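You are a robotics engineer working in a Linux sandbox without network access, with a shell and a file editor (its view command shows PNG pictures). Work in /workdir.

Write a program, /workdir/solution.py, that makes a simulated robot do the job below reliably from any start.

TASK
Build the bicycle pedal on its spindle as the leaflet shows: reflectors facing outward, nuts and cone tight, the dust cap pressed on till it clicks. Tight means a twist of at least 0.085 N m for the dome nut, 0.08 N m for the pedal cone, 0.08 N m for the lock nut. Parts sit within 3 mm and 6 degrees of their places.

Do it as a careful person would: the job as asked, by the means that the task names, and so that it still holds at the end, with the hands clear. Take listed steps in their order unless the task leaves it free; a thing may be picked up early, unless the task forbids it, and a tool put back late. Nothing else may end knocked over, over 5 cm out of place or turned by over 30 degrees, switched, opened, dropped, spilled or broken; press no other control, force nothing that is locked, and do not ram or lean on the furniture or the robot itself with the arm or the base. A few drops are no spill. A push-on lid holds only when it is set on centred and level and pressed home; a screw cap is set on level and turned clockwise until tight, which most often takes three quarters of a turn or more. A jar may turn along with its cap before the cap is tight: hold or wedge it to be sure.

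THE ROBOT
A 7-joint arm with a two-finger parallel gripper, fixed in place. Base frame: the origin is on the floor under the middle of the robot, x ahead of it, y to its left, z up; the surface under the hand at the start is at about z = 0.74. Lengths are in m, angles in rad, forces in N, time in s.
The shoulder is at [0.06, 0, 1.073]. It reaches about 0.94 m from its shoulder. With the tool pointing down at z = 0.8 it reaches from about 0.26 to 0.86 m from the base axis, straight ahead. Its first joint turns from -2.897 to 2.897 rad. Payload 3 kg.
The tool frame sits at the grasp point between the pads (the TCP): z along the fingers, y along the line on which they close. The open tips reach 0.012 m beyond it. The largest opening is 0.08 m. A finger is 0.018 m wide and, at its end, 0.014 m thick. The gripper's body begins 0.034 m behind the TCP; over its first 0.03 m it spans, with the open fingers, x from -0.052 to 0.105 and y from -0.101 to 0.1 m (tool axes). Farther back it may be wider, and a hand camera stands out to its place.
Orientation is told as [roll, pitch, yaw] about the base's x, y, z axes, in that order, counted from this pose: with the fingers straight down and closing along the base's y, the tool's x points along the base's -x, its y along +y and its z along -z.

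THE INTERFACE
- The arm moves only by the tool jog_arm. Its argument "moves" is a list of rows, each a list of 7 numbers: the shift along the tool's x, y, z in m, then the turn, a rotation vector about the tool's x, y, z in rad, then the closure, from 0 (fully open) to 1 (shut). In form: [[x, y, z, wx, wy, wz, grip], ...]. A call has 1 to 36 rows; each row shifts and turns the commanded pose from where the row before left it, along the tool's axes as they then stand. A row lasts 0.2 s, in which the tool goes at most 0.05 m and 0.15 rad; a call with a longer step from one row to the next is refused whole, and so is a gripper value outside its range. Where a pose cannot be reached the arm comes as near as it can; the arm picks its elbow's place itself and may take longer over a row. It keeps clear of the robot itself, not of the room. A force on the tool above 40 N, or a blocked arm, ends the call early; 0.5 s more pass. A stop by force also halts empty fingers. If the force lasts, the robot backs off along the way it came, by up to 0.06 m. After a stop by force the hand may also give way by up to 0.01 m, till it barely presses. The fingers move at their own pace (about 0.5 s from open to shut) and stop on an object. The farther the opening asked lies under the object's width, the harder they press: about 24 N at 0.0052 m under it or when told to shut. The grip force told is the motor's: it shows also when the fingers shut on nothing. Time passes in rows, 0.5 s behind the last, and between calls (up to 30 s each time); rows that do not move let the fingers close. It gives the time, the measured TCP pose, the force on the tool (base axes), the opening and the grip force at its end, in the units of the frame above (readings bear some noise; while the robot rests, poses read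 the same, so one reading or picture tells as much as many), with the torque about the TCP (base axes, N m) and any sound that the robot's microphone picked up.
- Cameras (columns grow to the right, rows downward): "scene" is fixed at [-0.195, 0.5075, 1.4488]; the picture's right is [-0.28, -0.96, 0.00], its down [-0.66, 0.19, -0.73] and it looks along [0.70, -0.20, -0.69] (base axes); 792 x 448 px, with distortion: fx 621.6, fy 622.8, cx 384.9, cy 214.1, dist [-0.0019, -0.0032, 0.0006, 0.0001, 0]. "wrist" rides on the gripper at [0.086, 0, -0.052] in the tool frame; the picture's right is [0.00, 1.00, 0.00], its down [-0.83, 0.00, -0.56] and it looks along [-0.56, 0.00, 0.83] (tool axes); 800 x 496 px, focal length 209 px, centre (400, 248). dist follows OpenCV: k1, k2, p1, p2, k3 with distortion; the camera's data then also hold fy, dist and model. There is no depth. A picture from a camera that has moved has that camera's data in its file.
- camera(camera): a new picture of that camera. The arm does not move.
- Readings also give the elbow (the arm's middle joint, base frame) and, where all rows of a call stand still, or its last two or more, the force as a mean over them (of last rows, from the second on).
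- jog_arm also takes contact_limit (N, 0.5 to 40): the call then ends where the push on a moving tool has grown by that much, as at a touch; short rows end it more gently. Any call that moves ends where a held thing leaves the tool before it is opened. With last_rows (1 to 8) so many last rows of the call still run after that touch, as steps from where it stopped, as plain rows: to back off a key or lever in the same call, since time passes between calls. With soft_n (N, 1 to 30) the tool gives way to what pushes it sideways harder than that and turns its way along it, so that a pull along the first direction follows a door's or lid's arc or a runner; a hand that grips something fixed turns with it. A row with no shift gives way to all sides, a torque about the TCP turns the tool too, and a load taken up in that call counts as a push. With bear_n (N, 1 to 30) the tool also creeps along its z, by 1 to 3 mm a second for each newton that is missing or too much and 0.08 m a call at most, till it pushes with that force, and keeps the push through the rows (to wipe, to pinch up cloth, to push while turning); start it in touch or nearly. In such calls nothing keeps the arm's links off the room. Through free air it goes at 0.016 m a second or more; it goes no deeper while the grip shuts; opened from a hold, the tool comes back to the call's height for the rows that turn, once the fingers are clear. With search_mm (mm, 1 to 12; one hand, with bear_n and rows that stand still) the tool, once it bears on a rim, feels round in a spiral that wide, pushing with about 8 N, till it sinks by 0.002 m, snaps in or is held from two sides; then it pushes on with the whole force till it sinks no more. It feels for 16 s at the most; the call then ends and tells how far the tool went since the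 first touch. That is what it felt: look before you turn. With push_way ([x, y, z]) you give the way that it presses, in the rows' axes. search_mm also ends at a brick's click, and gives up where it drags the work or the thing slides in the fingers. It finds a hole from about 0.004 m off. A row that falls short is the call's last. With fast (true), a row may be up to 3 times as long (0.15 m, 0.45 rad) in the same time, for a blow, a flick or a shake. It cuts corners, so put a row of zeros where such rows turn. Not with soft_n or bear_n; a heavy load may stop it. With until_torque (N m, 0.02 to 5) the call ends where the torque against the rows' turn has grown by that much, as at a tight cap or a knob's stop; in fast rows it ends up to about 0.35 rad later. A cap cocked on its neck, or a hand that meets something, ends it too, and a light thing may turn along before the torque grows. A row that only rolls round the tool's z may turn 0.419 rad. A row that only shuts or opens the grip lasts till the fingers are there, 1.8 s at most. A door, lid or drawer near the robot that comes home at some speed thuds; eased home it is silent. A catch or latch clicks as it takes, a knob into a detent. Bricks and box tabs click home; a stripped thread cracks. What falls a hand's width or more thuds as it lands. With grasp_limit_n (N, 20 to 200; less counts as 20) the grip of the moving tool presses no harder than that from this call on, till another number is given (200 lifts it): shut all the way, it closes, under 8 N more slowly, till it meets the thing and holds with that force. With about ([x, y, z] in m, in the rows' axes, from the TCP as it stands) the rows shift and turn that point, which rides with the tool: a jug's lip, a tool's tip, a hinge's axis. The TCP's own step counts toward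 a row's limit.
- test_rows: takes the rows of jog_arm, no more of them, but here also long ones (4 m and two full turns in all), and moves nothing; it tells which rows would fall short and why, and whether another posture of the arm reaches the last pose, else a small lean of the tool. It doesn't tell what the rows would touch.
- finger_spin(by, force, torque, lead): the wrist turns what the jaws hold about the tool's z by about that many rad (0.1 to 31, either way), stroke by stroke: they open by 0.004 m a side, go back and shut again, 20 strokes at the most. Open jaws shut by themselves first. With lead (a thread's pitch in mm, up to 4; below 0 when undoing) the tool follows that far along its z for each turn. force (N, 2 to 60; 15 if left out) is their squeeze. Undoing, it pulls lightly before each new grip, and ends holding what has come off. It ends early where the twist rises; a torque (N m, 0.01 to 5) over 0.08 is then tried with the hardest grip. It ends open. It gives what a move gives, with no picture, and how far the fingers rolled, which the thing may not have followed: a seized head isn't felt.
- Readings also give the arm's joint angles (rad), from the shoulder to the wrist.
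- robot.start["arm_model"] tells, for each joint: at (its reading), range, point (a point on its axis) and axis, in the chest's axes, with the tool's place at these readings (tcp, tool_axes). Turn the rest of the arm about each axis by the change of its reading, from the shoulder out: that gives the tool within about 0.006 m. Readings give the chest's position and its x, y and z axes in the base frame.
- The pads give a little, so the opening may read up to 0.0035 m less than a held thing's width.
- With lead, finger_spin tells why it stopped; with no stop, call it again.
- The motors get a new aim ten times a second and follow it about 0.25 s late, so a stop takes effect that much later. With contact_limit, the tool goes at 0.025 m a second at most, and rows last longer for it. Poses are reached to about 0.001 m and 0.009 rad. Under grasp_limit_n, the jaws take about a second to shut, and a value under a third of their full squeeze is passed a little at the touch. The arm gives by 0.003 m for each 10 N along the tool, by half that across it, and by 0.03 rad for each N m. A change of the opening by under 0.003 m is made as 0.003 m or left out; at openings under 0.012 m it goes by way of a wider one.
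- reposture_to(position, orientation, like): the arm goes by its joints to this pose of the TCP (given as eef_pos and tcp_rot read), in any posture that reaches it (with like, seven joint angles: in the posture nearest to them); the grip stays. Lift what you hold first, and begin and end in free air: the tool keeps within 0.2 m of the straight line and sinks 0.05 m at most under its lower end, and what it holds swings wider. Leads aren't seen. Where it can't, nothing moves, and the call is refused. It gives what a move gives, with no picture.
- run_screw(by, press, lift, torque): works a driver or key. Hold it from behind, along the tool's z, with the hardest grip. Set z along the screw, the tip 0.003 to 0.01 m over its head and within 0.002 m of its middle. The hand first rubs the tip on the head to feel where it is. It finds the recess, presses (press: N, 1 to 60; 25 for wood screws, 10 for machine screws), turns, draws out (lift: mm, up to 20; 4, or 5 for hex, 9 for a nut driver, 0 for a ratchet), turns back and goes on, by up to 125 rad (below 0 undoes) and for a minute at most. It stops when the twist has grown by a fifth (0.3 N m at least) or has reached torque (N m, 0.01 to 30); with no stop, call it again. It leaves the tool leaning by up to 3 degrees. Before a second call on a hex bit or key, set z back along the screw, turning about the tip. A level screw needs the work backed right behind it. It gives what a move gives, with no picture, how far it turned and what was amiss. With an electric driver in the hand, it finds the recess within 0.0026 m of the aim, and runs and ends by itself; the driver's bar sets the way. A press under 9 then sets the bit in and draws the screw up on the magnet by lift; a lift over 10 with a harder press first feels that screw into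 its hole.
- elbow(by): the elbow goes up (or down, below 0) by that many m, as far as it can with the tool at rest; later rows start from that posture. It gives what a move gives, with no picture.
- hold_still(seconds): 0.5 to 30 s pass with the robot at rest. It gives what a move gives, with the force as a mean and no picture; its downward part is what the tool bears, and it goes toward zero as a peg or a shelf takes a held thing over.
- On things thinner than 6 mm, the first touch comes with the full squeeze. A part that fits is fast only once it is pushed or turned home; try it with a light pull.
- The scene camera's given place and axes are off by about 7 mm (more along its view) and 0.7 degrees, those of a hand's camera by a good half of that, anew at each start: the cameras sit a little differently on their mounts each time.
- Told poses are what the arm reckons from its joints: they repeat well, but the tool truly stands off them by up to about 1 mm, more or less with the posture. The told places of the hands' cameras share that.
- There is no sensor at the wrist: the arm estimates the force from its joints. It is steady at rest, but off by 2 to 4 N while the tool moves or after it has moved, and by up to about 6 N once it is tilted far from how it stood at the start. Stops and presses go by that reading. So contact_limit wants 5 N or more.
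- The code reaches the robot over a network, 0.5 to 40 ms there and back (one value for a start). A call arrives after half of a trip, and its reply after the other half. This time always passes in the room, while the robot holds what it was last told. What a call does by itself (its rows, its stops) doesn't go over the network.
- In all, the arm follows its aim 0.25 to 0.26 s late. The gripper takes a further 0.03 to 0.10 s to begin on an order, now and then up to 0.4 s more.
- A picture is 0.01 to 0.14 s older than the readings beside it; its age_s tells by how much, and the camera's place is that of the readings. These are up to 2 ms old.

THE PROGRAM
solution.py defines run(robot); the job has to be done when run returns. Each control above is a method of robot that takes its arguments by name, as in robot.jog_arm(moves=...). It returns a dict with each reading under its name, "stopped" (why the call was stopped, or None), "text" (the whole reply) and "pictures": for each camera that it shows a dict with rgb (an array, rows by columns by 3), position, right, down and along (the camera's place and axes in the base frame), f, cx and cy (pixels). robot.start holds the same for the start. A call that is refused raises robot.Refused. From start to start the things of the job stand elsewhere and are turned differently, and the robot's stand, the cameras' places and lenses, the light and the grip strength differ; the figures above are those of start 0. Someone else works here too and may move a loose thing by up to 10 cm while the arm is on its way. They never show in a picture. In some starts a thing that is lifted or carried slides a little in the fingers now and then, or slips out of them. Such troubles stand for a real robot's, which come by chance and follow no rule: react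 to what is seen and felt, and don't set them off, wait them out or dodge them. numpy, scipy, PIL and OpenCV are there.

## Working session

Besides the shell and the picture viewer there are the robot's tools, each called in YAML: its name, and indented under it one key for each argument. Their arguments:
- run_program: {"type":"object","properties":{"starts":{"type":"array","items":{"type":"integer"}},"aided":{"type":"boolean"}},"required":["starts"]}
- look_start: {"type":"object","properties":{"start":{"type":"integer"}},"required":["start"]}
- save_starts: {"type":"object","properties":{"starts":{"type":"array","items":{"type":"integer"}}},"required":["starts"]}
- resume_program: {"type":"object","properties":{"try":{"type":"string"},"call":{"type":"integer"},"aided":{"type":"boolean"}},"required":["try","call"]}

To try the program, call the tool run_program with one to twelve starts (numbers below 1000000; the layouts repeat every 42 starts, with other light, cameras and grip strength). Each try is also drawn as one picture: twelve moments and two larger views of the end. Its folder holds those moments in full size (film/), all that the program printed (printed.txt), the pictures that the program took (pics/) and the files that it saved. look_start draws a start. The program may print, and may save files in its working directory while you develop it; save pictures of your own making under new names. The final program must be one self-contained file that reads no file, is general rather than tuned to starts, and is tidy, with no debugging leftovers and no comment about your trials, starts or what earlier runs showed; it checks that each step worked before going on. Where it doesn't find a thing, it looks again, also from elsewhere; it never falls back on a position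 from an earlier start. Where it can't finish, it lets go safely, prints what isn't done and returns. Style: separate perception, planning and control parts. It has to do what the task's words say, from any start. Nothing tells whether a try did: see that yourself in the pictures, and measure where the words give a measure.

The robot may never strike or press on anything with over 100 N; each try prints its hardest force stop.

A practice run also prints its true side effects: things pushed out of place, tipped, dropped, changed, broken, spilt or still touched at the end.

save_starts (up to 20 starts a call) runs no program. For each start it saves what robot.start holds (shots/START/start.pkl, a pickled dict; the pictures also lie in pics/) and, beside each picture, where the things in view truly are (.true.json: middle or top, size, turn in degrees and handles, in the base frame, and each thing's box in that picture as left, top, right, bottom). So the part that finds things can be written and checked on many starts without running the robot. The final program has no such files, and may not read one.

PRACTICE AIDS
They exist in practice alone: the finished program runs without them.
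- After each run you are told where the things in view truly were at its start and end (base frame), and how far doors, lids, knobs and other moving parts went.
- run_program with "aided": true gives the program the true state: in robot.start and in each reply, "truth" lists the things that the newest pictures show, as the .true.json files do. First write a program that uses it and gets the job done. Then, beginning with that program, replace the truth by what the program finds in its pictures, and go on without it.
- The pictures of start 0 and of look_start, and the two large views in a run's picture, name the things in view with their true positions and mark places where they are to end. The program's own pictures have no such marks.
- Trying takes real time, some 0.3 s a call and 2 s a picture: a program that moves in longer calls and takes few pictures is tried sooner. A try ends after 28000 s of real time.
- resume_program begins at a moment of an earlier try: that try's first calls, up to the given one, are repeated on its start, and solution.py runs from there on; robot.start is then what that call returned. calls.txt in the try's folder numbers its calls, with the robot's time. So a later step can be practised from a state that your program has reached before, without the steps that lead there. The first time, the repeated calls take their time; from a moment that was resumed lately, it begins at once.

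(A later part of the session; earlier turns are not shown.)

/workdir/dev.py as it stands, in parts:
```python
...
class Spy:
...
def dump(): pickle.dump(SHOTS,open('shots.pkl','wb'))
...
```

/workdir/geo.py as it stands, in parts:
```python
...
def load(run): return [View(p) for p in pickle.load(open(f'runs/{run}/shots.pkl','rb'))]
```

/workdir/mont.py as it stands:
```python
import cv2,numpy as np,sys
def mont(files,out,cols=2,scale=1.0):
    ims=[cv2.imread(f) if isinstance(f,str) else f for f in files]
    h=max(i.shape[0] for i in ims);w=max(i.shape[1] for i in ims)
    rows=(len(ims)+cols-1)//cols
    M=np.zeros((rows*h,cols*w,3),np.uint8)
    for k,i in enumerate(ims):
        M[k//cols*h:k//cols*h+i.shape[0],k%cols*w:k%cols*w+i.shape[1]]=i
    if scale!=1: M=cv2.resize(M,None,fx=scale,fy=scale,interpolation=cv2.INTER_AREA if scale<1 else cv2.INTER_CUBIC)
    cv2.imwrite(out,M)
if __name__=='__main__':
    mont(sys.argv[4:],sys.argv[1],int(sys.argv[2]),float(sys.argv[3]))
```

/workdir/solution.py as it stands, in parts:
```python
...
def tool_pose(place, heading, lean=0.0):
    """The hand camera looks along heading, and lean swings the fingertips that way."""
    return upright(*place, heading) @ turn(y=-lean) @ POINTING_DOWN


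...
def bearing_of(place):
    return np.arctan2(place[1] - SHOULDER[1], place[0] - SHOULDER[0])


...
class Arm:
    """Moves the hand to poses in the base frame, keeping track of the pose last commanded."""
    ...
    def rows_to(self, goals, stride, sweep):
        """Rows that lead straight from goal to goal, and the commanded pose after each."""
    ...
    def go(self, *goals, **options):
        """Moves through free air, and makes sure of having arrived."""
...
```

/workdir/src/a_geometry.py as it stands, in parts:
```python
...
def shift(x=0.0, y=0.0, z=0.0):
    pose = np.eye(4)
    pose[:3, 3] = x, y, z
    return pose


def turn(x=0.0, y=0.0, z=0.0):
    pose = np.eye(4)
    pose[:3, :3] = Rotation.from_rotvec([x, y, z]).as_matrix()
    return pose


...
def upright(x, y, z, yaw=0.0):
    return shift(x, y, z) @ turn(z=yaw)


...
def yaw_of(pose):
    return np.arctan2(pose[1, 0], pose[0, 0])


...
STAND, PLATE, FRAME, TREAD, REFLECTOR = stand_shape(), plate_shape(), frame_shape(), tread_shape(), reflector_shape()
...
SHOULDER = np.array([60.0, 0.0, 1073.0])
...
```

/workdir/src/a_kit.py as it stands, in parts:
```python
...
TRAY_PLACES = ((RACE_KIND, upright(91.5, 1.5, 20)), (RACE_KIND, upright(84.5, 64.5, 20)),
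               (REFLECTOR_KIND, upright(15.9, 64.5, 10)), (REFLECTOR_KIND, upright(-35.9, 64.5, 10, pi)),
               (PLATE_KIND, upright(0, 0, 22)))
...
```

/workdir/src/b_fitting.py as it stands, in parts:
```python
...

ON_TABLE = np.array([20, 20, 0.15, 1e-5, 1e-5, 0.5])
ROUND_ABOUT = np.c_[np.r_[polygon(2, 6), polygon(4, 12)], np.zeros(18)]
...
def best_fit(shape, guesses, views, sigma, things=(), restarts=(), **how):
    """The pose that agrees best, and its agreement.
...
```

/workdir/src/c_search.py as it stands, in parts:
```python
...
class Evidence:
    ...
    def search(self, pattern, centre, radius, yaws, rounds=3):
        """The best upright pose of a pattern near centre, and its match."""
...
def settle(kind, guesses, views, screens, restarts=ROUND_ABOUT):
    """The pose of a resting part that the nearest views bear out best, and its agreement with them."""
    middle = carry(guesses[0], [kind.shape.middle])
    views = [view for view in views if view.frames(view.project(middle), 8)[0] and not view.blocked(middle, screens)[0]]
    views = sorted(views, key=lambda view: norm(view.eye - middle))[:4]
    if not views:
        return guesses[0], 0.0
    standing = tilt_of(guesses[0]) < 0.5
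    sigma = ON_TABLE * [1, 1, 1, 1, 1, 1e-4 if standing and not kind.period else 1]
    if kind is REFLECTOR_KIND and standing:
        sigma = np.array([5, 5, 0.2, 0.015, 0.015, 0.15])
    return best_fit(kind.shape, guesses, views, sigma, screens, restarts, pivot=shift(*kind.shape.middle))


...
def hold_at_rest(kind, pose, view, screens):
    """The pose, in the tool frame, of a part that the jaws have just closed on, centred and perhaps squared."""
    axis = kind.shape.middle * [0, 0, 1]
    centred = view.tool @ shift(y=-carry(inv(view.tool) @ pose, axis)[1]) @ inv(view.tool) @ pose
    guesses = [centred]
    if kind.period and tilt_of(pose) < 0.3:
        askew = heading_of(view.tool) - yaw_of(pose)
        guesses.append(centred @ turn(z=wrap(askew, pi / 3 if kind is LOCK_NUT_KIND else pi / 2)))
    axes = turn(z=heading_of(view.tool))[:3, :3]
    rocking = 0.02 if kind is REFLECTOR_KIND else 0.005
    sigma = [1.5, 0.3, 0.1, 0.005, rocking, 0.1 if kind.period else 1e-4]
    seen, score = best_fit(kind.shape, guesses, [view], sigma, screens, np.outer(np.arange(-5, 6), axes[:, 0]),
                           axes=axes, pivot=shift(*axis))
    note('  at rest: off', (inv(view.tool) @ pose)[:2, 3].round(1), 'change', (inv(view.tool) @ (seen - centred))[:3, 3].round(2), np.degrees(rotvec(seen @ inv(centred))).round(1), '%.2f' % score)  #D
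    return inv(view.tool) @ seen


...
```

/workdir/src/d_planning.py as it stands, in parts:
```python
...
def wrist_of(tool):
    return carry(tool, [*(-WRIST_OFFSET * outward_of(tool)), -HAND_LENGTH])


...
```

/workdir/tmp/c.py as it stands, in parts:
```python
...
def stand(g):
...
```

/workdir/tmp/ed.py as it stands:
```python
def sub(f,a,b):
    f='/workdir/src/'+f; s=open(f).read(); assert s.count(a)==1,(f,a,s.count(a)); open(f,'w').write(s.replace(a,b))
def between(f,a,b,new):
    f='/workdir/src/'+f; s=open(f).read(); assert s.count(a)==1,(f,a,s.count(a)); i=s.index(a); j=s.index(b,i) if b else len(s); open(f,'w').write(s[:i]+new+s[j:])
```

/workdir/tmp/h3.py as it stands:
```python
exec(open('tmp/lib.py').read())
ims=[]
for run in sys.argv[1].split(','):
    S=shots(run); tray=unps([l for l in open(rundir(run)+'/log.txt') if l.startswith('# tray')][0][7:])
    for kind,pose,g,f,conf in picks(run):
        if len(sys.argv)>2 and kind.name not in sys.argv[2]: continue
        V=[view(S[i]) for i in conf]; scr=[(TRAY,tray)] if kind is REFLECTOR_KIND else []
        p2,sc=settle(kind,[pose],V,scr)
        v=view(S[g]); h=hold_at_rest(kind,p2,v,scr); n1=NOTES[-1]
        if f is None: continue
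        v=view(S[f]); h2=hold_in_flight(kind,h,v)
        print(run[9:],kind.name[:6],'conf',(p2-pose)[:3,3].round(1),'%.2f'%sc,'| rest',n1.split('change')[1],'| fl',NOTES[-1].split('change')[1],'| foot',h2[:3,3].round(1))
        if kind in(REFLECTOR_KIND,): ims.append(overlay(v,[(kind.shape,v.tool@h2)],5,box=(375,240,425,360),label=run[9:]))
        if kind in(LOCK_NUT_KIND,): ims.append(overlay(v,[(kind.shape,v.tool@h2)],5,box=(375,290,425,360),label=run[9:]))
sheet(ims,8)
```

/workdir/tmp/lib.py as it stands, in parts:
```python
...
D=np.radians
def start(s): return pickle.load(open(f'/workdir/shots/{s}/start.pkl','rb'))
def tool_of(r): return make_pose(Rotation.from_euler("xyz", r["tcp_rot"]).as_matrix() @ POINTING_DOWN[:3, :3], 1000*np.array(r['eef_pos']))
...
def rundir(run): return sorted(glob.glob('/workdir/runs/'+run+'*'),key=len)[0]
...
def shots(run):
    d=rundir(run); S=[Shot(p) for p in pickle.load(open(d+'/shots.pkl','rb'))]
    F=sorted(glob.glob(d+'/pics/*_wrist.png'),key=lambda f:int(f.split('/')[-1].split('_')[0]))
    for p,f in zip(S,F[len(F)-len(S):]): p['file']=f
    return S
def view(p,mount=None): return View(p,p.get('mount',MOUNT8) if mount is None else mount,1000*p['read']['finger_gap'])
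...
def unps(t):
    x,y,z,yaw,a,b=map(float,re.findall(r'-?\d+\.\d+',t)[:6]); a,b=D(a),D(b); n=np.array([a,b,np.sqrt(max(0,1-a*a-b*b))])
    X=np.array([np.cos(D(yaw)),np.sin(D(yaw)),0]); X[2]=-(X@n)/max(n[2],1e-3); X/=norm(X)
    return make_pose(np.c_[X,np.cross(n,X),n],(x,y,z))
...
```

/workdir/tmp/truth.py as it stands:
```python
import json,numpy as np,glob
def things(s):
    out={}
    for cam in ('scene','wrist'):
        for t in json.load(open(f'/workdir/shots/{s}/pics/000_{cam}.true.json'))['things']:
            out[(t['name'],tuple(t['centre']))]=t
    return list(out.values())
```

View /workdir/tmp/m1.png

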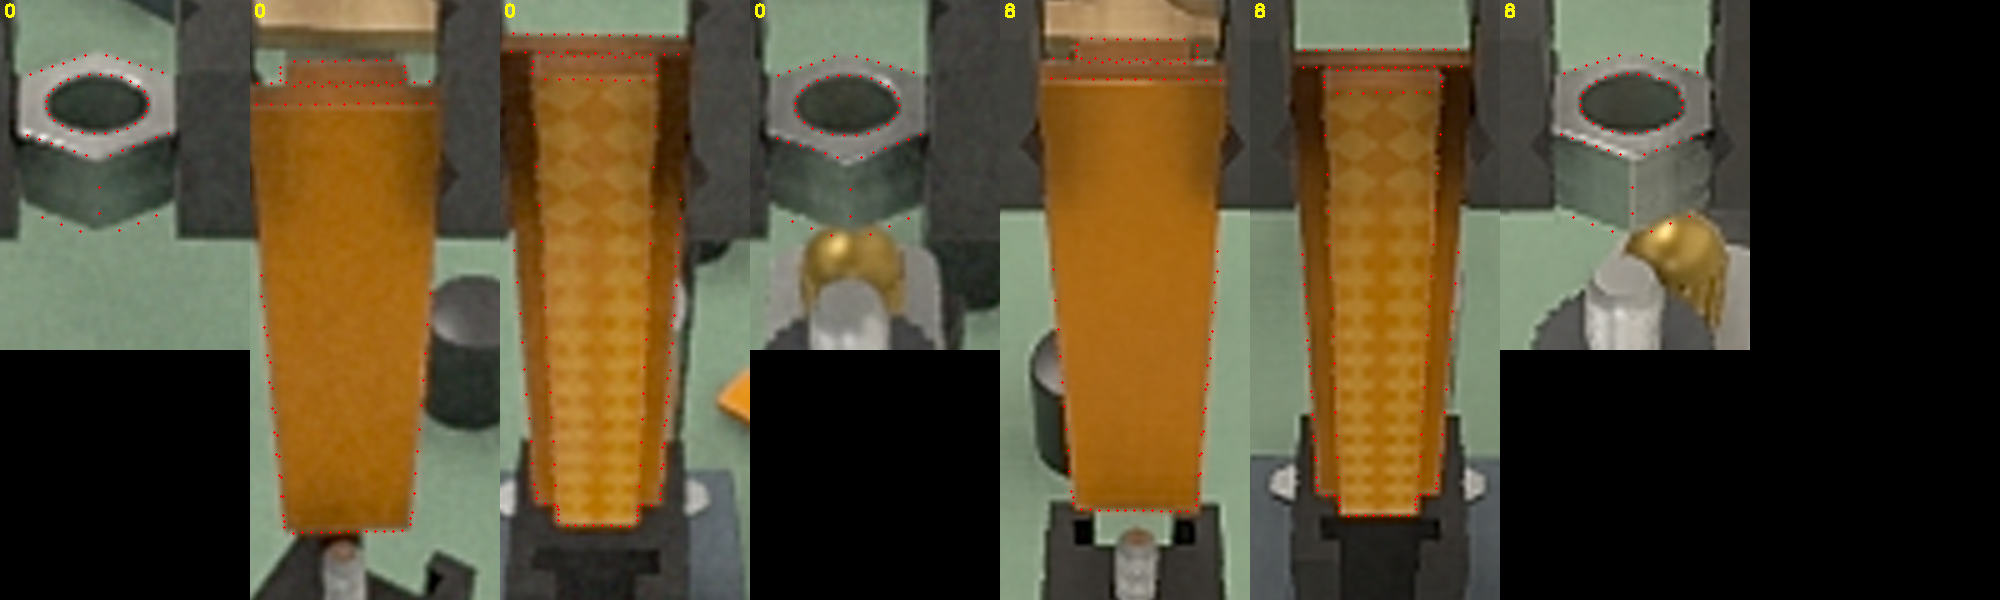

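```bash
cd /workdir; python3 - <<'E'
exec(open('tmp/ed.py').read())
sub('a_kit.py','upright(15.9, 64.5, 10)','upright(13, 64.5, 10)')
sub('a_kit.py','upright(-35.9, 64.5, 10, pi)','upright(-33, 64.5, 10, pi)')
sub('b_fitting.py','ON_TABLE = np.array([20, 20, 0.15,','ON_TABLE = np.array([20, 20, 0.02,')
sub('c_search.py','sigma = np.array([5, 5, 0.2, 0.015, 0.015, 0.15])','sigma = np.array([5, 5, 0.02, 0.01, 0.01, 0.15])')
sub('c_search.py','sigma = [1.5, 0.3, 0.1, 0.005, rocking','sigma = [1.5, 0.3, 0.02, 0.005, rocking')
E
grep -n "STEP\|seen\|# *frame\|lowered\|camera" runs/026_start0/log.txt | sed -n '38,105p' | cut -c1-110 | awk '{printf "%s | ", $0; if (NR%3==0) print ""}'; grep "^# stand" runs/026_start0/log.txt
```

```text
152:110 camera wrist shot 32 | 154:112 camera wrist shot 33 | 156:114 camera wrist shot 34 | 
157:#  seen frame (-0.05 -0.26 0.21 yaw 0.5 tilt -0.0 -0.0) 0.77 | 158:# STEP tread | 161:117 camera wrist shot 35 | 
164:119 camera wrist shot 36 | 168:122 camera wrist shot 37 | 173:125 camera wrist shot 38 | 
181:#   lowered to [ 0.4   0.45 -0.98] [-0.5 -0.5  0.1] False | 185:134 camera wrist shot 39 | 187:136 camera wrist shot 40 | 
189:138 camera wrist shot 41 | 190:#  frame (-0.42 -0.02 38.63 yaw 0.3 tilt -0.0 -0.1) 0.73 | 191:#  seen tread (-0.28 -0.51 -0.51 yaw 0.1 tilt -0.1 0.2) 0.68 | 
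192:# STEP tread | 195:141 camera wrist shot 42 | 198:143 camera wrist shot 43 | 
202:146 camera wrist shot 44 | 207:149 camera wrist shot 45 | 215:#   lowered to [ 0.2   0.11 -0.31] [-0.3  0.4  0.4] False | 
219:158 camera wrist shot 46 | 221:160 camera wrist shot 47 | 223:162 camera wrist shot 48 | 
224:#  frame (-0.26 -0.54 38.44 yaw 0.2 tilt 0.2 0.1) 0.67 | 225:#  seen tread (-0.43 -0.03 -0.34 yaw -0.7 tilt 0.3 -0.1) 0.73 | 226:# STEP reflector | 
229:165 camera wrist shot 49 | 232:167 camera wrist shot 50 | 236:170 camera wrist shot 51 | 
241:173 camera wrist shot 52 | 246:#   lowered to [-0.25  0.53 58.2 ] [-1.2 -0.8  1.3] True | 248:#   lowered to [-0.25  0.13 57.9 ] [ 0.4 -0.3  0.5] True | 
253:#   lowered to [-0.35  1.43 57.  ] [-1.5  0.   1.4] True | 255:#   lowered to [-0.85  1.43 24.6 ] [-0.5  0.5  0.7] True | 257:#   lowered to [-1.75  0.93 22.2 ] [-0.1 -1.5 -0.1] True | 
259:#   lowered to [-1.45  1.63 20.9 ] [-0.7 -0.1  1. ] True | 261:#   lowered to [-1.78  1.83 20.39] [-2.4  0.8 -0.5] True | 268:#   lowered to [-0.75  0.76 19.6 ] [-1.3 -1.1 -1. ] True | 
270:#   lowered to [-0.75  0.96 19.4 ] [-1.7 -0.4  0.6] True | 277:#   lowered to [ 0.15  0.36 18.9 ] [-2.6  0.   1.6] True | 279:#   lowered to [-0.25  0.16 17.9 ] [-0.9 -1.   1. ] True | 
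286:#   lowered to [-0.55  0.66 17.1 ] [-1.6 -0.1 -0.4] True | 288:#   lowered to [-0.39  1.49 15.5 ] [-2.7 -0.3  3.4] False | 292:205 camera wrist shot 53 | 
294:207 camera wrist shot 54 | 295:#  frame (-0.67 -0.19 38.64 yaw -1.9 tilt 0.0 0.0) 0.69 | 297:#  seen reflector (0.00 0.00 0.00 yaw -0.0 tilt -0.0 -0.0) 0.00 | 
298:# STEP reflector | 301:210 camera wrist shot 55 | 304:212 camera wrist shot 56 | 
308:215 camera wrist shot 57 | 313:218 camera wrist shot 58 | 318:#   lowered to [ 0.47  0.2  34.83] [-0.2 -1.  -1.4] True | 
320:#   lowered to [ 0.48  0.6  15.03] [-1.1 -1.7  0.5] True | 324:225 camera wrist shot 59 | 326:227 camera wrist shot 60 | 
327:#  frame (0.18 -0.47 38.52 yaw -0.7 tilt 0.1 0.1) 0.68 | 329:#  seen reflector (0.00 0.00 0.00 yaw 0.0 tilt 0.0 -0.0) 0.68 | 330:# STEP end plate | 
333:230 camera wrist shot 61 | 336:232 camera wrist shot 62 | 340:235 camera wrist shot 63 | 
345:238 camera wrist shot 64 | 353:#   lowered to [ 0.1 -0.4 -0.6] [-0.6 -1.7  0.6] False | 357:247 camera wrist shot 65 | 
359:249 camera wrist shot 66 | 360:#  frame (0.94 -0.43 38.66 yaw -0.4 tilt -0.4 0.0) 0.64 | # stand (395.22 394.71 740.00 yaw 134.9 tilt -0.0 -0.0) cal 0.66 [-2.2  2.5  7.4]
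```

```bash
cd /workdir; cat > tmp/t1.py <<'E'
exec(open('tmp/lib.py').read())
for run,groups in (('026_start0',[[39],[40],[41],[42],[43],[45],[46],[47],[48],[52],[53,54],[59,60]]),('026_start8',[[27],[28],[29],[33],[34],[35],[36],[41,42],[47,48]])):
    S=shots(run); stand=unps([l for l in open(rundir(run)+'/log.txt') if l.startswith('# stand')][0][8:])
    fr=stand@shift(z=38.5)
    for g in groups:
        V=[view(S[i]) for i in g]; out=[]
        for side in (0,pi):
            seat=fr@turn(z=side)@shift(28,0,3.1)
            p,sc=best_fit(TREAD,[seat@turn(z=a) for a in D(np.arange(-32,33,8))],V,[.5,.5,.3,.005,.005,.1],[(FRAME,fr),(STAND,stand)])
            out.append('%.1f (%.2f) z%.1f'%(np.degrees(yaw_of(inv(seat)@p)),sc,(inv(seat)@p)[2,3]))
        print(run[9:],g,'t=%.0f'%S[g[0]]['read']['time'],out)
E
python3 tmp/t1.py; sed -n '205,219p' runs/026_start0/log.txt | cut -c1-220
```

```text
0 [39] t=224 ['1.1 (0.81) z-0.4', '-0.0 (0.33) z-0.1']
0 [40] t=228 ['0.6 (0.79) z-0.4', '-7.6 (0.29) z-0.0']
0 [41] t=232 ['0.7 (0.69) z-0.2', '20.1 (0.34) z0.1']
0 [42] t=239 ['-32.0 (0.00) z0.0', '-32.0 (0.00) z0.0']
0 [43] t=240 ['-32.0 (0.00) z0.0', '-32.0 (0.00) z0.0']
0 [45] t=249 ['8.5 (0.35) z-0.0', '-0.6 (0.41) z0.0']
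0 [46] t=266 ['-28.4 (0.80) z-0.3', '-0.6 (0.72) z-0.4']
0 [47] t=270 ['-27.2 (0.75) z-0.2', '-0.7 (0.79) z-0.3']
0 [48] t=274 ['-28.1 (0.79) z-0.2', '-0.8 (0.70) z-0.1']
0 [52] t=290 ['-27.9 (0.67) z-0.4', '-0.8 (0.68) z0.0']
0 [53, 54] t=332 ['-22.4 (0.84) z-0.1', '-2.8 (0.64) z-0.1']
0 [59, 60] t=363 ['-21.3 (0.76) z-0.2', '-2.1 (0.66) z-0.4']
8 [27] t=149 ['-0.2 (0.71) z-0.3', '-11.3 (0.38) z-0.0']
8 [28] t=152 ['-0.6 (0.81) z-0.0', '-0.1 (0.28) z0.1']
8 [29] t=156 ['-0.1 (0.81) z-0.0', '0.0 (0.30) z0.2']
8 [33] t=173 ['39.7 (0.25) z-0.0', '6.2 (0.40) z-0.0']
8 [34] t=188 ['-0.6 (0.81) z-0.1', '1.1 (0.81) z-0.2']
8 [35] t=192 ['-1.2 (0.84) z-0.0', '0.7 (0.88) z-0.2']
8 [36] t=196 ['-0.8 (0.73) z-0.3', '0.3 (0.77) z-0.3']
8 [41, 42] t=231 ['-2.8 (0.76) z-0.1', '-0.2 (0.71) z-0.2']
8 [47, 48] t=265 ['-2.7 (0.80) z-0.2', '-0.5 (0.70) z-0.4']
147 r203 jog_arm {'moves': 3} t245 [138.5 505.2 834.6] [0.0, 0.003, 2.998] F[-0.6, -0.5, -1.6] M[0.11, -0.08, -0.1] g22.6/24 q-0.32
148 r206 jog_arm {'moves': 15} t249 [415.4 374.3 941.7] [0.002, 0.011, 2.361] F[-0.9, -2.1, -0.7] M[0.38, -0.08, -0.01] g22.6/24 q-0.69
149 camera wrist shot 45
#   in flight: change [-0.45 -0.03  0.3 ] [ 0.  -0.2 -0.7] 0.63 <- 0.54
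150 r208 jog_arm {'moves': 3} t250 [415.2 374.2 933.9] [0.0, 0.009, 2.347] F[-0.4, 0.7, -1.0] M[0.02, -0.13, 0.0] g22.6/24 q-0.68
151 r209 jog_arm {'moves': 3} t251 [415.5 374.1 933.6] [0.0, 0.009, 2.347] F[-1.4, -0.5, 0.2] M[0.07, -0.08, -0.1] g22.6/24 q-0.68
152 r210 jog_arm {'moves': 3} t252 [415.8 373.7 933.5] [0.0, 0.009, 2.347] F[-1.1, -0.9, -1.2] M[0.15, -0.07, -0.04] g22.6/24 q-0.68
153 r211 jog_arm {'moves': 3} t253 [415.5 373.6 933.2] [0.0, 0.009, 2.347] F[-0.4, -1.6, 0.1] M[0.27, -0.04, -0.02] g22.6/24 q-0.67
#   line [0.   0.09]
154 r221 jog_arm {'moves': 33, 'contact_limit': 7} t260 [415.7 373.8 851.5] [0.0, 0.009, 2.346] F[-0.3, 0.4, 0.4] M[0.06, 0.0, 0.0] g22.6/24 q-0.57
#   lowered to [ 0.2   0.11 -0.31] [-0.3  0.4  0.4] False
155 r223 jog_arm {'moves': 1} t262 [415.6 373.8 851.5] [0.0, 0.009, 2.347] F[-0.3, 0.1, 0.1] M[0.06, 0.02, -0.01] g32.6/0 q-0.57
156 r224 jog_arm {'moves': 6} t263 [415.8 372.6 912.1] [0.0, 0.009, 2.346] F[-1.1, 0.6, -1.8] M[0.0, -0.09, -0.12] g32.6/0 q-0.65
157 r225 jog_arm {'moves': 11} t266 [380.4 390.  911.7] [0.002, 0.005, -2.874] F[0.3, -1.0, -0.8] M[0.3, -0.01, -0.1] g32.6/0 q-0.55
158 camera wrist shot 46
```

```bash
cd /workdir
cat > tmp/x_run.py <<'E'
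def run(robot):
    robot = Spy(robot); arm=Arm(robot); robot.arm=arm
    print(robot.start['arm_model'])
    arm.go(tool_pose((450,250,950),0.5))
    def test(goal,stride=60,sweep=.3):
        rows,_=arm.rows_to([goal],stride,sweep)
        return robot.test_rows(moves=rows)
    d=test(tool_pose((450,250,800),0.5)); print(d)
    d=test(tool_pose((450,250,800),0.5,D(45))); print(d)
    d=test(tool_pose((950,250,800),0.5)); print(d)
    d=test(tool_pose((450,250,800),0.5,D(-80))); print(d)
    import collections; res={}
    for r in (400,500,600,700):
        arm.go(tool_pose((r*np.cos(.5),r*np.sin(.5),900),0.5))
        for tw in (-90,-45,0,45,90,135,180):
            for lean in (-70,-55,-45,-35,35,45):
                g=tool_pose((r*np.cos(.5),r*np.sin(.5),800),bearing_of((r*np.cos(.5),r*np.sin(.5)))+D(tw),D(lean))
                res[r,tw,lean]=test(g)['text']
    pickle.dump(res,open('res.pkl','wb'))
E
cat src/*.py dev.py tmp/x_run.py > solution.py
```

```text
(no output)
```

run_program:
  starts: [8]

```text
start 8: the program ran to its end; ended at 9 s after 177 calls; force stops 0; side effects: none; picture: runs/027_start8/film.png
truly, at the start (base frame, m): pedal ball race middle [0.473, 0.367, 0.762], turned -53.0 degrees; pedal ball race middle [0.519, 0.41, 0.762], turned -53.0 degrees; pedal frame middle [0.216, 0.366, 0.782], turned 83.0 degrees; rubber tread middle [0.078, 0.571, 0.774], turned -62.0 degrees; pedal reflector middle [0.448, 0.506, 0.779], turned 127.0 degrees; rubber tread middle [0.289, 0.572, 0.774], turned -135.0 degrees; pedal reflector middle [0.477, 0.466, 0.779], turned -53.0 degrees; end plate middle [0.416, 0.439, 0.764], turned -53.0 degrees; dome nut middle [0.154, 0.66, 0.747], turned 131.0 degrees; dome nut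 middle [0.46, 0.289, 0.747], turned 20.0 degrees; pedal cone middle [0.313, 0.287, 0.745], turned -141.0 degrees; lock nut middle [0.374, 0.361, 0.744], turned 143.0 degrees; dust cap middle [0.175, 0.601, 0.757], turned -64.0 degrees; pedal parts board middle [0.458, 0.433, 0.753], turned -53.0 degrees; pedal leaflet middle [0.531, 0.661, 0.873], turned -40.0 degrees
truly, at the end (base frame, m): pedal ball race middle [0.473, 0.367, 0.762], turned -53.0 degrees; pedal ball race middle [0.519, 0.41, 0.762], turned -53.0 degrees; pedal frame middle [0.216, 0.366, 0.782], turned 83.0 degrees; rubber tread middle [0.078, 0.571, 0.774], turned -62.0 degrees; pedal reflector middle [0.448, 0.506, 0.779], turned 127.0 degrees; rubber tread middle [0.289, 0.572, 0.774], turned -135.0 degrees; pedal reflector middle [0.477, 0.466, 0.779], turned -53.0 degrees; end plate middle [0.416, 0.439, 0.764], turned -53.0 degrees; dome nut middle [0.46, 0.289, 0.747], turned 20.0 degrees; pedal cone middle [0.313, 0.287, 0.745], turned -141.0 degrees; lock nut middle [0.374, 0.361, 0.744], turned 143.0 degrees; dust cap middle [0.175, 0.601, 0.757], turned -64.0 degrees; pedal parts board middle [0.458, 0.433, 0.753], turned -53.0 degrees; bell striker middle [0.781, 0.192, 0.759], turned 35.0 degrees; bell parts board middle [0.812, 0.161, 0.75], turned -45.0 degrees; retaining collar middle [0.819, 0.154, 0.754], turned -45.0 degrees
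{'at': [1.00269, -0.12427, 0.00192, 2.09789, -0.00017, 1.16902, 1.00391], 'range': [[-2.86234, 2.86234], [-1.72788, 1.72788], [-2.86234, 2.86234], [0.10472, 3.03687], [-2.86234, 2.86234], [-0.57596, 3.12414], [-3.64774, 2.07694]], 'point': [[0.06, 0.0, 0.0], [0.06, 0.0, 0.0], [0.0389, -0.033, 0.3136], [0.0829, 0.0361, 0.3238], [0.2897, 0.3615, 0.2491], [0.2897, 0.3615, 0.2491], [0.3369, 0.4357, 0.142]], 'axis': [[0.0, 0.0, 1.0], [-0.8429, 0.538, 0.0], [-0.0666, -0.1044, 0.9923], [-0.8439, 0.5365, -0.0002], [0.4936, 0.7763, -0.392], [-0.844, 0.5364, -0.0003], [-0.0003, -0.0011, -1.0]], 'slides': [False, False, False, False, False, False, False], 'tcp': [0.3369, 0.4355, 0.042], 'tool_axes': [[-1.0, -0.0007, 0.0003], [-0.0007, 1.0, -0.0011], [-0.0003, -0.0011, -1.0]]}
{'stopped': None, 'text': 'every row is in reach', 'every row is in reach': '', 'pictures': {}}
{'stopped': None, 'text': 'every row is in reach', 'every row is in reach': '', 'pictures': {}}
{'stopped': None, 'text': 'would fall short: row 7, 8, 9 (row 7: the arm is stretched; short by 0.013 m and 0.0 rad; no clear posture reaches the last pose from here)', 'would fall short': 'row 7, 8, 9 (row 7: the arm is stretched; short by 0.013 m and 0.0 rad; no clear posture reaches the last pose from here)', 'pictures': {}}
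{'stopped': None, 'text': 'every row is in reach', 'every row is in reach': '', 'pictures': {}}
```

```bash
cd /workdir; python3 - <<'E'
import pickle,re
R=pickle.load(open('runs/027_start8/res.pkl','rb'))
for r in (400,500,600,700):
    print('r',r)
    for tw in (-90,-45,0,45,90,135,180):
        out=[]
        for lean in (-70,-55,-45,-35,35,45):
            t=R[r,tw,lean]
            out.append('ok' if 'every' in t else re.search(r'\(row \d+: (.*?);',t)[1].replace('is at its end','').replace('the arm is ','')[:22])
        print('  %4d'%tw,' | '.join('%-14s'%o[:14] for o in out))
print({t for t in R.values() if 'joint' in t}.pop())
E
```

```text
r 400
   -90 ok             | ok             | ok             | ok             | ok             | ok            
   -45 ok             | ok             | ok             | ok             | ok             | ok            
     0 ok             | ok             | ok             | ok             | joint 4, 6 at  | joint 4 at its
    45 ok             | ok             | ok             | ok             | ok             | ok            
    90 ok             | ok             | ok             | ok             | ok             | ok            
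   135 ok             | ok             | ok             | ok             | ok             | ok            
   180 the arm would  | joint 5 at its | joint 5 at its | ok             | ok             | ok            
r 500
   -90 ok             | ok             | ok             | ok             | ok             | ok            
   -45 ok             | ok             | ok             | ok             | ok             | ok            
     0 ok             | ok             | ok             | ok             | ok             | ok            
    45 ok             | ok             | ok             | ok             | ok             | ok            
    90 ok             | ok             | ok             | ok             | ok             | ok            
   135 ok             | ok             | ok             | ok             | ok             | ok            
   180 ok             | joint 5 at its | ok             | ok             | ok             | ok            
r 600
   -90 ok             | ok             | ok             | ok             | ok             | ok            
   -45 ok             | ok             | ok             | ok             | ok             | ok            
     0 ok             | ok             | ok             | ok             | ok             | ok            
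    45 ok             | ok             | ok             | ok             | ok             | ok            
    90 ok             | ok             | ok             | ok             | ok             | ok            
   135 ok             | ok             | ok             | ok             | ok             | ok            
   180 joint 5 at its | ok             | ok             | ok             | ok             | ok            
r 700
   -90 ok             | ok             | ok             | ok             | ok             | ok            
   -45 stretched      | ok             | ok             | ok             | ok             | ok            
     0 stretched      | stretched      | stretched      | ok             | ok             | ok            
    45 stretched      | ok             | ok             | ok             | ok             | ok            
    90 ok             | ok             | ok             | ok             | ok             | ok            
   135 ok             | ok             | ok             | ok             | ok             | ok            
   180 joint 5 at its | ok             | ok             | ok             | ok             | stretched     
would fall short: row 2, 3 (row 2: joint 4 at its end (1 is at the shoulder); short by 0.03 m and 0.244 rad; no clear posture reaches the last pose from here; it does with the tool turned by [-0.157, -0.105, -0.192] rad about the base axes)
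```

```bash
cd /workdir; grep -n "lean 40" runs/026_start27/log.txt; sed -n '/lean 40/,+32p' runs/026_start27/log.txt | cut -c1-330
```

```text
83:#  took tread gap 23.1 lean 40 twist -46 hold (-36.04 0.02 -47.35 yaw 0.5 tilt 36.9 -0.1)
#  took tread gap 23.1 lean 40 twist -46 hold (-36.04 0.02 -47.35 yaw 0.5 tilt 36.9 -0.1)
60 r73 jog_arm {'moves': 3} t90 [423.8 780.1 823.1] [0.0, -0.698, 0.337] F[1.7, 0.9, -0.5] M[0.16, -0.05, -0.47] g23.1/30 q-0.33
61 r78 jog_arm {'moves': 18} t95 [426.  380.7 859.6] [0.002, -0.698, 0.808] F[-0.5, -1.9, -0.9] M[0.4, -0.23, -0.25] g23.1/30 q0.00
62 camera wrist shot 21
#   in flight: change [ 0.52 -0.1  -0.61] [ 0.1  0.8 -0.1] 0.76 <- 0.62
63 r80 jog_arm {'moves': 3} t96 [426.  380.7 857.4] [0.002, -0.698, 0.808] F[0.1, -2.4, -1.1] M[0.38, -0.24, -0.29] g23.1/30 q0.00 {'out of reach, approached as far as the arm can': 'row 1 (row 1: joint 6 at its end (1 is at the shoulder); short by 0.022 m and 0.017 rad)'}
64 r80 jog_arm {'moves': 3} t97 [426.1 381.3 853.8] [0.002, -0.686, 0.808] F[-0.1, -2.7, -0.7] M[0.37, -0.25, -0.31] g23.1/30 q0.00 {'out of reach, approached as far as the arm can': 'row 1 (row 1: joint 6 at its end (1 is at the shoulder); short by 0.02 m and 0.017 rad)'}
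65 r81 jog_arm {'moves': 3} t98 [426.9 381.4 851.8] [0.002, -0.686, 0.806] F[0.0, -2.2, -0.3] M[0.35, -0.26, -0.31] g23.1/30 q0.00 {'out of reach, approached as far as the arm can': 'row 1 (row 1: joint 6 at its end (1 is at the shoulder); short by 0.019 m and 0.017 rad)'}
# SETBACK the arm does not reach its goal
66 r82 jog_arm {'moves': 5} t99 [426.8 381.3 909.9] [0.002, -0.686, 0.808] F[0.5, -1.2, -0.6] M[0.2, -0.02, -0.43] g23.1/30 q0.01
67 r84 jog_arm {'moves': 1} t100 [426.9 381.4 909.9] [0.002, -0.686, 0.808] F[0.7, -1.2, -0.3] M[0.22, -0.02, -0.42] g38.1/0 q0.01 {'heard': 'thud'}
68 r85 jog_arm {'moves': 16} t104 [424.4 780.9 849.4] [-0.002, -0.696, 0.34] F[0.8, -1.2, 0.5] M[0.31, -0.17, -0.23] g38.1/0 q-1.06
69 camera wrist shot 22
#  confirm tread (424.70 780.78 739.11 yaw 18.4 tilt -0.0 -0.0) moved 0.9 0.23
# SETBACK the tread is not where it was
70 r86 jog_arm {'moves': 6} t106 [423.6 780.7 910. ] [0.0, -0.695, 0.34] F[-0.2, -2.0, 0.7] M[0.4, -0.05, -0.27] g38.1/0 q-1.11
71 r87 jog_arm {'moves': 13} t109 [409.5 746.  864.2] [0.002, -0.297, 1.131] F[0.6, -0.3, -0.1] M[0.08, 0.0, -0.29] g38.1/0 q-0.66
72 camera wrist shot 23
73 r90 jog_arm {'moves': 19} t114 [401.9 731.2 922.1] [-0.3, 0.014, 2.733] F[0.8, -1.5, -0.7] M[0.24, -0.08, -0.11] g38.1/0 q-0.47
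74 camera wrist shot 24
75 r92 jog_arm {'moves': 18} t118 [409.2 746.4 864.2] [0.003, 0.302, -2.007] F[0.9, -0.4, -0.3] M[0.26, -0.06, -0.28] g38.1/0 q-0.21
76 camera wrist shot 25
#  tray (506.25 501.92 739.89 yaw -44.8 tilt 0.0 0.0) ball race False 0.00
#  tray (506.25 501.92 739.89 yaw -44.8 tilt 0.0 0.0) ball race False 0.70
#  tray (506.25 501.92 739.89 yaw -44.8 tilt 0.0 0.0) reflector False 0.82
#  tray (506.25 501.92 739.89 yaw -44.8 tilt 0.0 0.0) reflector False 0.57
#  tray (506.25 501.92 739.89 yaw -44.8 tilt 0.0 0.0) end plate False 0.00
77 r96 jog_arm {'moves': 30} t126 [282.3 478.7 868.5] [0.0, 0.004, 1.433] F[1.9, -1.4, 1.7] M[0.19, -0.04, -0.19] g38.1/0 q-0.84
78 camera wrist shot 26
79 r98 jog_arm {'moves': 9} t128 [116.7 623.6 868.5] [-0.003, 0.002, 1.778] F[0.3, -1.2, 0.9] M[0.18, 0.06, -0.07] g38.1/0 q-0.66
80 camera wrist shot 27
81 r99 jog_arm {'moves': 8} t131 [250.4 763.5 868.1] [-0.045, -0.145, 1.63] F[0.9, -0.1, 0.2] M[0.16, -0.01, -0.28] g38.1/0 q-0.56
82 camera wrist shot 28
```

```bash
cd /workdir; cat > tmp/e1.py <<'E'
exec(open('tmp/lib.py').read())
for run in ('026_start0','026_start8','026_start27'):
    out=[]
    for p in shots(run):
        r=p['read']; t=tool_of(r); w=wrist_of(t); e=1000*np.array(r['elbow'])-SHOULDER
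        way=(w-SHOULDER)/norm(w-SHOULDER); up=np.array([0,0,1])-way[2]*way; up/=norm(up); left=np.cross(up,way)
        out.append('%.0f'%np.degrees(np.arctan2(e@left,e@up)))
    print(run,' '.join(out))
E
python3 tmp/e1.py; sed -n '/STEP dome/,$p' runs/026_start8/log.txt | grep -v "camera\|line " | cut -c1-200 | sed -n '12,62p'
```

```text
026_start0 -1 -6 -0 3 3 2 0 -1 -1 9 1 1 1 -2 11 13 13 -5 1 1 1 2 7 8 8 1 1 3 -0 1 2 1 2 6 9 5 5 7 4 4 8 13 6 6 8 5 5 11 18 15 16 16 5 6 10 11 11 12 3 2 5 8 9 9 3 2 6 2 2 2 1 0 3 6 4 5 -3 -4 -2 -3 -3 -3 -4 -5 -2 1 2 2 -2 -4 -2 -0 1 1 -1 -2 -3 -8 -8 -9 -2 -3 -1
026_start8 -1 2 2 2 -0 -3 -4 -6 -7 -8 1 2 1 -2 -2 2 0 0 0 1 -0 5 8 2 2 2 5 5 2 -2 6 7 7 2 0 4 8 20 20 21 3 3 8 20 21 21 2 1 7 5 6 6 2 0 7 8 10 11 3 2 8 3 3 4 2 -0 5 7 7 8 1 1 5 0 7 7 7 -2 3 3 4 4 1 4 -2 -1 -1 -1 0 1 4
026_start27 -3 -7 -1 3 -4 -9 -17 -23 -31 -17 -23 -23 -23 -13 -11 -11 -11 -7 13 13 13 -0 68 39 24 12 20 23 31 37 23 13 10 12 12 12 20 11 6 14 18 26 30 18 8 18 10 5 7 8 8 9 24 52 53 52 49 49 63 47 48 48 46 36 53 63 45 44 46 44 33 51 61 46 31 19 41 32 40 44 32 15 29 23 16 13
195 r277 jog_arm {'moves': 19} t315 [266.6 521.1 884.5] [0.0, -0.01, 2.922] F[-0.7, 1.7, -1.2] M[-0.02, 0.07, 0.01] g13.0/28 q-0.15
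#   in flight: change [-0.01  0.01  0.03] [-0. -0.  0.] 0.60 <- 0.60
197 r279 jog_arm {'moves': 3} t316 [265.9 521.9 876. ] [0.0, -0.01, 2.93] F[-1.3, -0.2, -1.2] M[0.14, 0.05, 0.09] g13.0/28 q-0.15
198 r279 jog_arm {'moves': 3} t318 [267.2 521.6 876.3] [0.0, -0.01, 2.93] F[-1.8, 0.0, -0.7] M[0.08, -0.01, 0.08] g13.0/29 q-0.14
199 r280 jog_arm {'moves': 3} t319 [266.4 521.2 876.3] [0.0, -0.01, 2.93] F[-0.9, 0.3, 0.5] M[0.05, 0.05, 0.01] g13.0/29 q-0.14
200 r281 jog_arm {'moves': 3} t320 [266.5 521.7 876.1] [0.0, -0.01, 2.93] F[-1.2, 0.7, 0.5] M[0.02, 0.0, 0.01] g13.0/29 q-0.14
201 r285 jog_arm {'moves': 5, 'contact_limit': 7} t321 [266.8 521.8 871.1] [0.002, -0.01, 2.929] F[-0.2, -2.7, -0.4] M[0.07, -0.01, 0.08] g12.7/29 q-0.14
#   lowered to [0.23 0.06 4.96] [-0.2 -2.7 -0.4] False
202 r296 jog_arm {'moves': 10} t324 [267.2 522.1 870.9] [0.005, -0.005, 1.775] F[1.2, -0.9, -1.0] M[-0.16, -0.03, 0.0] g12.7/29 q-0.36
203 r298 jog_arm {'moves': 1} t325 [266.1 522.3 871.4] [0.005, -0.007, 1.775] F[-0.6, 0.3, -0.7] M[0.05, 0.09, 0.05] g20.9/0 q-0.36
204 r299 jog_arm {'moves': 10} t328 [267.2 521.5 866.9] [0.0, 0.0, 2.927] F[-0.7, -0.5, -1.0] M[0.2, 0.04, 0.07] g20.9/0 q-0.17
205 r320 jog_arm {'moves': 30} t336 [267.1 520.9 867.4] [0.002, 0.0, 2.927] F[-1.4, -0.1, 0.0] M[0.03, -0.02, 0.08] g20.4/0 q-0.18
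206 r320 jog_arm {'moves': 2} t337 [267.1 520.9 867.4] [0.002, 0.0, 2.927] F[-1.2, 0.0, 0.0] M[0.01, -0.03, 0.07] g20.4/0 q-0.18
207 r340 jog_arm {'moves': 30} t345 [267.5 521.4 866.9] [0.0, 0.0, 2.927] F[-1.5, 1.0, 0.5] M[-0.05, 0.04, -0.02] g21.1/0 q-0.17
208 r340 jog_arm {'moves': 2} t346 [267.2 521.7 867.1] [0.0, 0.0, 2.93] F[-1.2, 1.5, -0.4] M[-0.08, 0.06, -0.02] g21.1/0 q-0.17
209 r358 jog_arm {'moves': 30} t354 [267.4 521.2 867.3] [-0.002, 0.002, 2.929] F[-2.1, 1.0, 1.2] M[0.01, -0.17, 0.02] g21.6/0 q-0.17
210 r359 jog_arm {'moves': 2} t355 [267.3 521.3 867.2] [-0.002, 0.002, 2.925] F[-2.1, 1.1, 1.0] M[0.02, -0.16, -0.01] g21.6/0 q-0.17
211 r375 jog_arm {'moves': 30} t364 [267.5 521.4 867.4] [-0.002, -0.002, 2.932] F[-1.0, 1.4, -0.8] M[-0.03, 0.02, 0.08] g21.1/0 q-0.17
212 r375 jog_arm {'moves': 2} t365 [267.5 521.4 867.4] [-0.001, -0.002, 2.929] F[-0.8, 1.7, -0.7] M[-0.06, 0.02, 0.08] g21.1/0 q-0.17
213 r391 jog_arm {'moves': 30} t373 [267.8 521.4 866.7] [-0.002, 0.0, 2.927] F[-0.8, -0.2, -0.2] M[-0.07, 0.03, -0.05] g20.4/0 q-0.17
214 r391 jog_arm {'moves': 2} t374 [267.8 521.4 866.7] [-0.002, 0.0, 2.927] F[-0.7, -0.3, -0.2] M[-0.08, 0.04, -0.03] g20.4/0 q-0.17
215 r408 jog_arm {'moves': 30} t382 [267.8 521.6 867. ] [0.0, -0.002, 2.931] F[-1.2, 0.2, -0.5] M[0.01, -0.09, 0.04] g21.1/0 q-0.16
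216 r409 jog_arm {'moves': 2} t383 [267.8 521.5 866.9] [0.0, -0.002, 2.927] F[-1.2, 0.1, -0.5] M[0.01, -0.09, 0.04] g21.1/0 q-0.16
217 r428 jog_arm {'moves': 30} t391 [267.4 521.7 867.1] [-0.002, -0.002, 2.927] F[-1.6, 1.3, 0.1] M[-0.17, -0.16, -0.14] g20.4/0 q-0.16
218 r429 jog_arm {'moves': 2} t392 [267.4 521.8 867.1] [-0.002, 0.0, 2.927] F[-0.8, 1.6, -0.3] M[-0.2, -0.07, -0.14] g20.4/0 q-0.16
219 r446 jog_arm {'moves': 30} t400 [267.1 521.1 866.8] [0.002, 0.0, 2.927] F[-1.5, 0.8, -0.6] M[0.03, -0.06, 0.03] g21.1/0 q-0.16
220 r446 jog_arm {'moves': 2} t401 [267.2 521.1 866.8] [0.002, 0.0, 2.923] F[-1.6, 0.7, -0.4] M[0.03, -0.05, 0.02] g21.1/0 q-0.16
221 r463 jog_arm {'moves': 30} t409 [267.2 521.3 866.6] [-0.001, 0.002, 2.927] F[0.1, 0.3, 0.1] M[0.03, 0.07, 0.0] g21.6/0 q-0.16
222 r463 jog_arm {'moves': 2} t410 [267.3 521.3 866.6] [-0.001, 0.002, 2.927] F[-0.6, -0.1, -0.1] M[0.08, 0.02, 0.0] g21.6/0 q-0.16
223 r481 jog_arm {'moves': 30} t419 [267.6 521.1 866.8] [-0.001, 0.002, 2.927] F[-0.8, 0.0, -1.0] M[0.1, -0.01, -0.05] g21.1/0 q-0.16
224 r481 jog_arm {'moves': 2} t420 [267.4 521.2 866.8] [-0.002, 0.002, 2.928] F[-0.4, -0.2, -1.2] M[0.11, 0.01, -0.05] g21.1/0 q-0.16
225 r493 jog_arm {'moves': 20} t425 [267.9 521.5 867. ] [-0.002, -0.002, 2.931] F[0.6, -0.1, -1.0] M[0.08, 0.14, -0.01] g21.1/0 q-0.16
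226 r493 jog_arm {'moves': 2} t426 [267.8 521.5 866.9] [-0.002, -0.002, 2.927] F[0.6, 0.0, -1.1] M[0.07, 0.13, -0.01] g21.1/0 q-0.16
227 r494 jog_arm {'moves': 2} t427 [267.8 521.5 866.9] [-0.002, -0.002, 2.927] F[0.5, 0.1, -1.0] M[0.04, 0.13, 0.0] g21.1/0 q-0.16
228 r511 finger_spin {'by': 1.0999999999999999, 'lead': 0.8, 'torque': 0.1} t438 [268.  521.5 866.9] [0.0, -0.002, 2.785] F[-0.1, 0.9, -0.7] M[-0.02, 0.13, -0.07] g21.6/0 q-0.16 {'fingers rolled': 0.0
#   spin gers rolled: 0.035 strokes: 2 stopped: the twist at the wrist rose to the torque asked for
229 r512 jog_arm {'moves': 3} t439 [268.  521.4 866.8] [0.0, -0.002, 2.925] F[-1.4, -0.9, -1.6] M[0.14, -0.03, 0.04] g21.6/0 q-0.13
230 r528 finger_spin {'by': 1.0999999999999999, 'lead': 0.8, 'torque': 0.1} t450 [268.4 521.4 866.4] [0.0, -0.002, 2.789] F[-1.3, 0.9, -0.9] M[0.05, 0.05, -0.13] g21.6/0 q-0.13 {'fingers rolled': 0.03
#   spin gers rolled: 0.035 strokes: 2 stopped: the twist at the wrist rose to the torque asked for
#   tight True
231 r529 jog_arm {'moves': 5} t451 [268.  521.5 911.9] [0.0, -0.002, 2.789] F[-0.2, -0.4, 0.2] M[0.18, 0.02, 0.01] g21.6/0 q-0.13
232 r530 jog_arm {'moves': 4} t452 [272.8 505.2 912.1] [0.002, -0.002, 2.88] F[0.5, 0.5, -1.4] M[0.1, 0.15, 0.03] g21.6/0 q-0.12
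234 r532 jog_arm {'moves': 22} t457 [301.8 504.9 911.6] [0.004, -0.004, 0.26] F[-0.6, -0.6, -1.0] M[0.14, 0.03, -0.04] g21.6/0 q-0.47
#  frame (0.72 -0.17 38.52 yaw -0.8 tilt -0.4 0.1) 0.74
#  seen dome nut (0.04 -0.39 0.05 yaw 0.0 tilt -0.0 0.5) 0.79
# STEP dome nut
236 r533 jog_arm {'moves': 1} t458 [301.8 504.9 911.6] [0.004, -0.004, 0.262] F[-0.6, -0.5, -1.2] M[0.13, 0.04, -0.04] g27.6/0 q-0.47
237 r535 jog_arm {'moves': 18} t463 [153.5 660.7 850.3] [0.001, 0.0, 2.094] F[-0.6, -1.3, 0.3] M[0.14, 0.11, 0.08] g27.6/0 q-0.07
#  confirm dome nut (153.17 660.74 740.01 yaw 0.0 tilt 0.0 -0.0) moved 0.4 0.77
239 r536 jog_arm {'moves': 3} t464 [153.  660.5 778.6] [0.001, 0.0, 2.094] F[-1.3, 0.6, -2.3] M[0.01, -0.09, 0.05] g27.6/0 q-0.05
#  confirm dome nut (153.04 660.52 739.99 yaw 0.0 tilt 0.0 -0.0) moved 0.3 0.76
```

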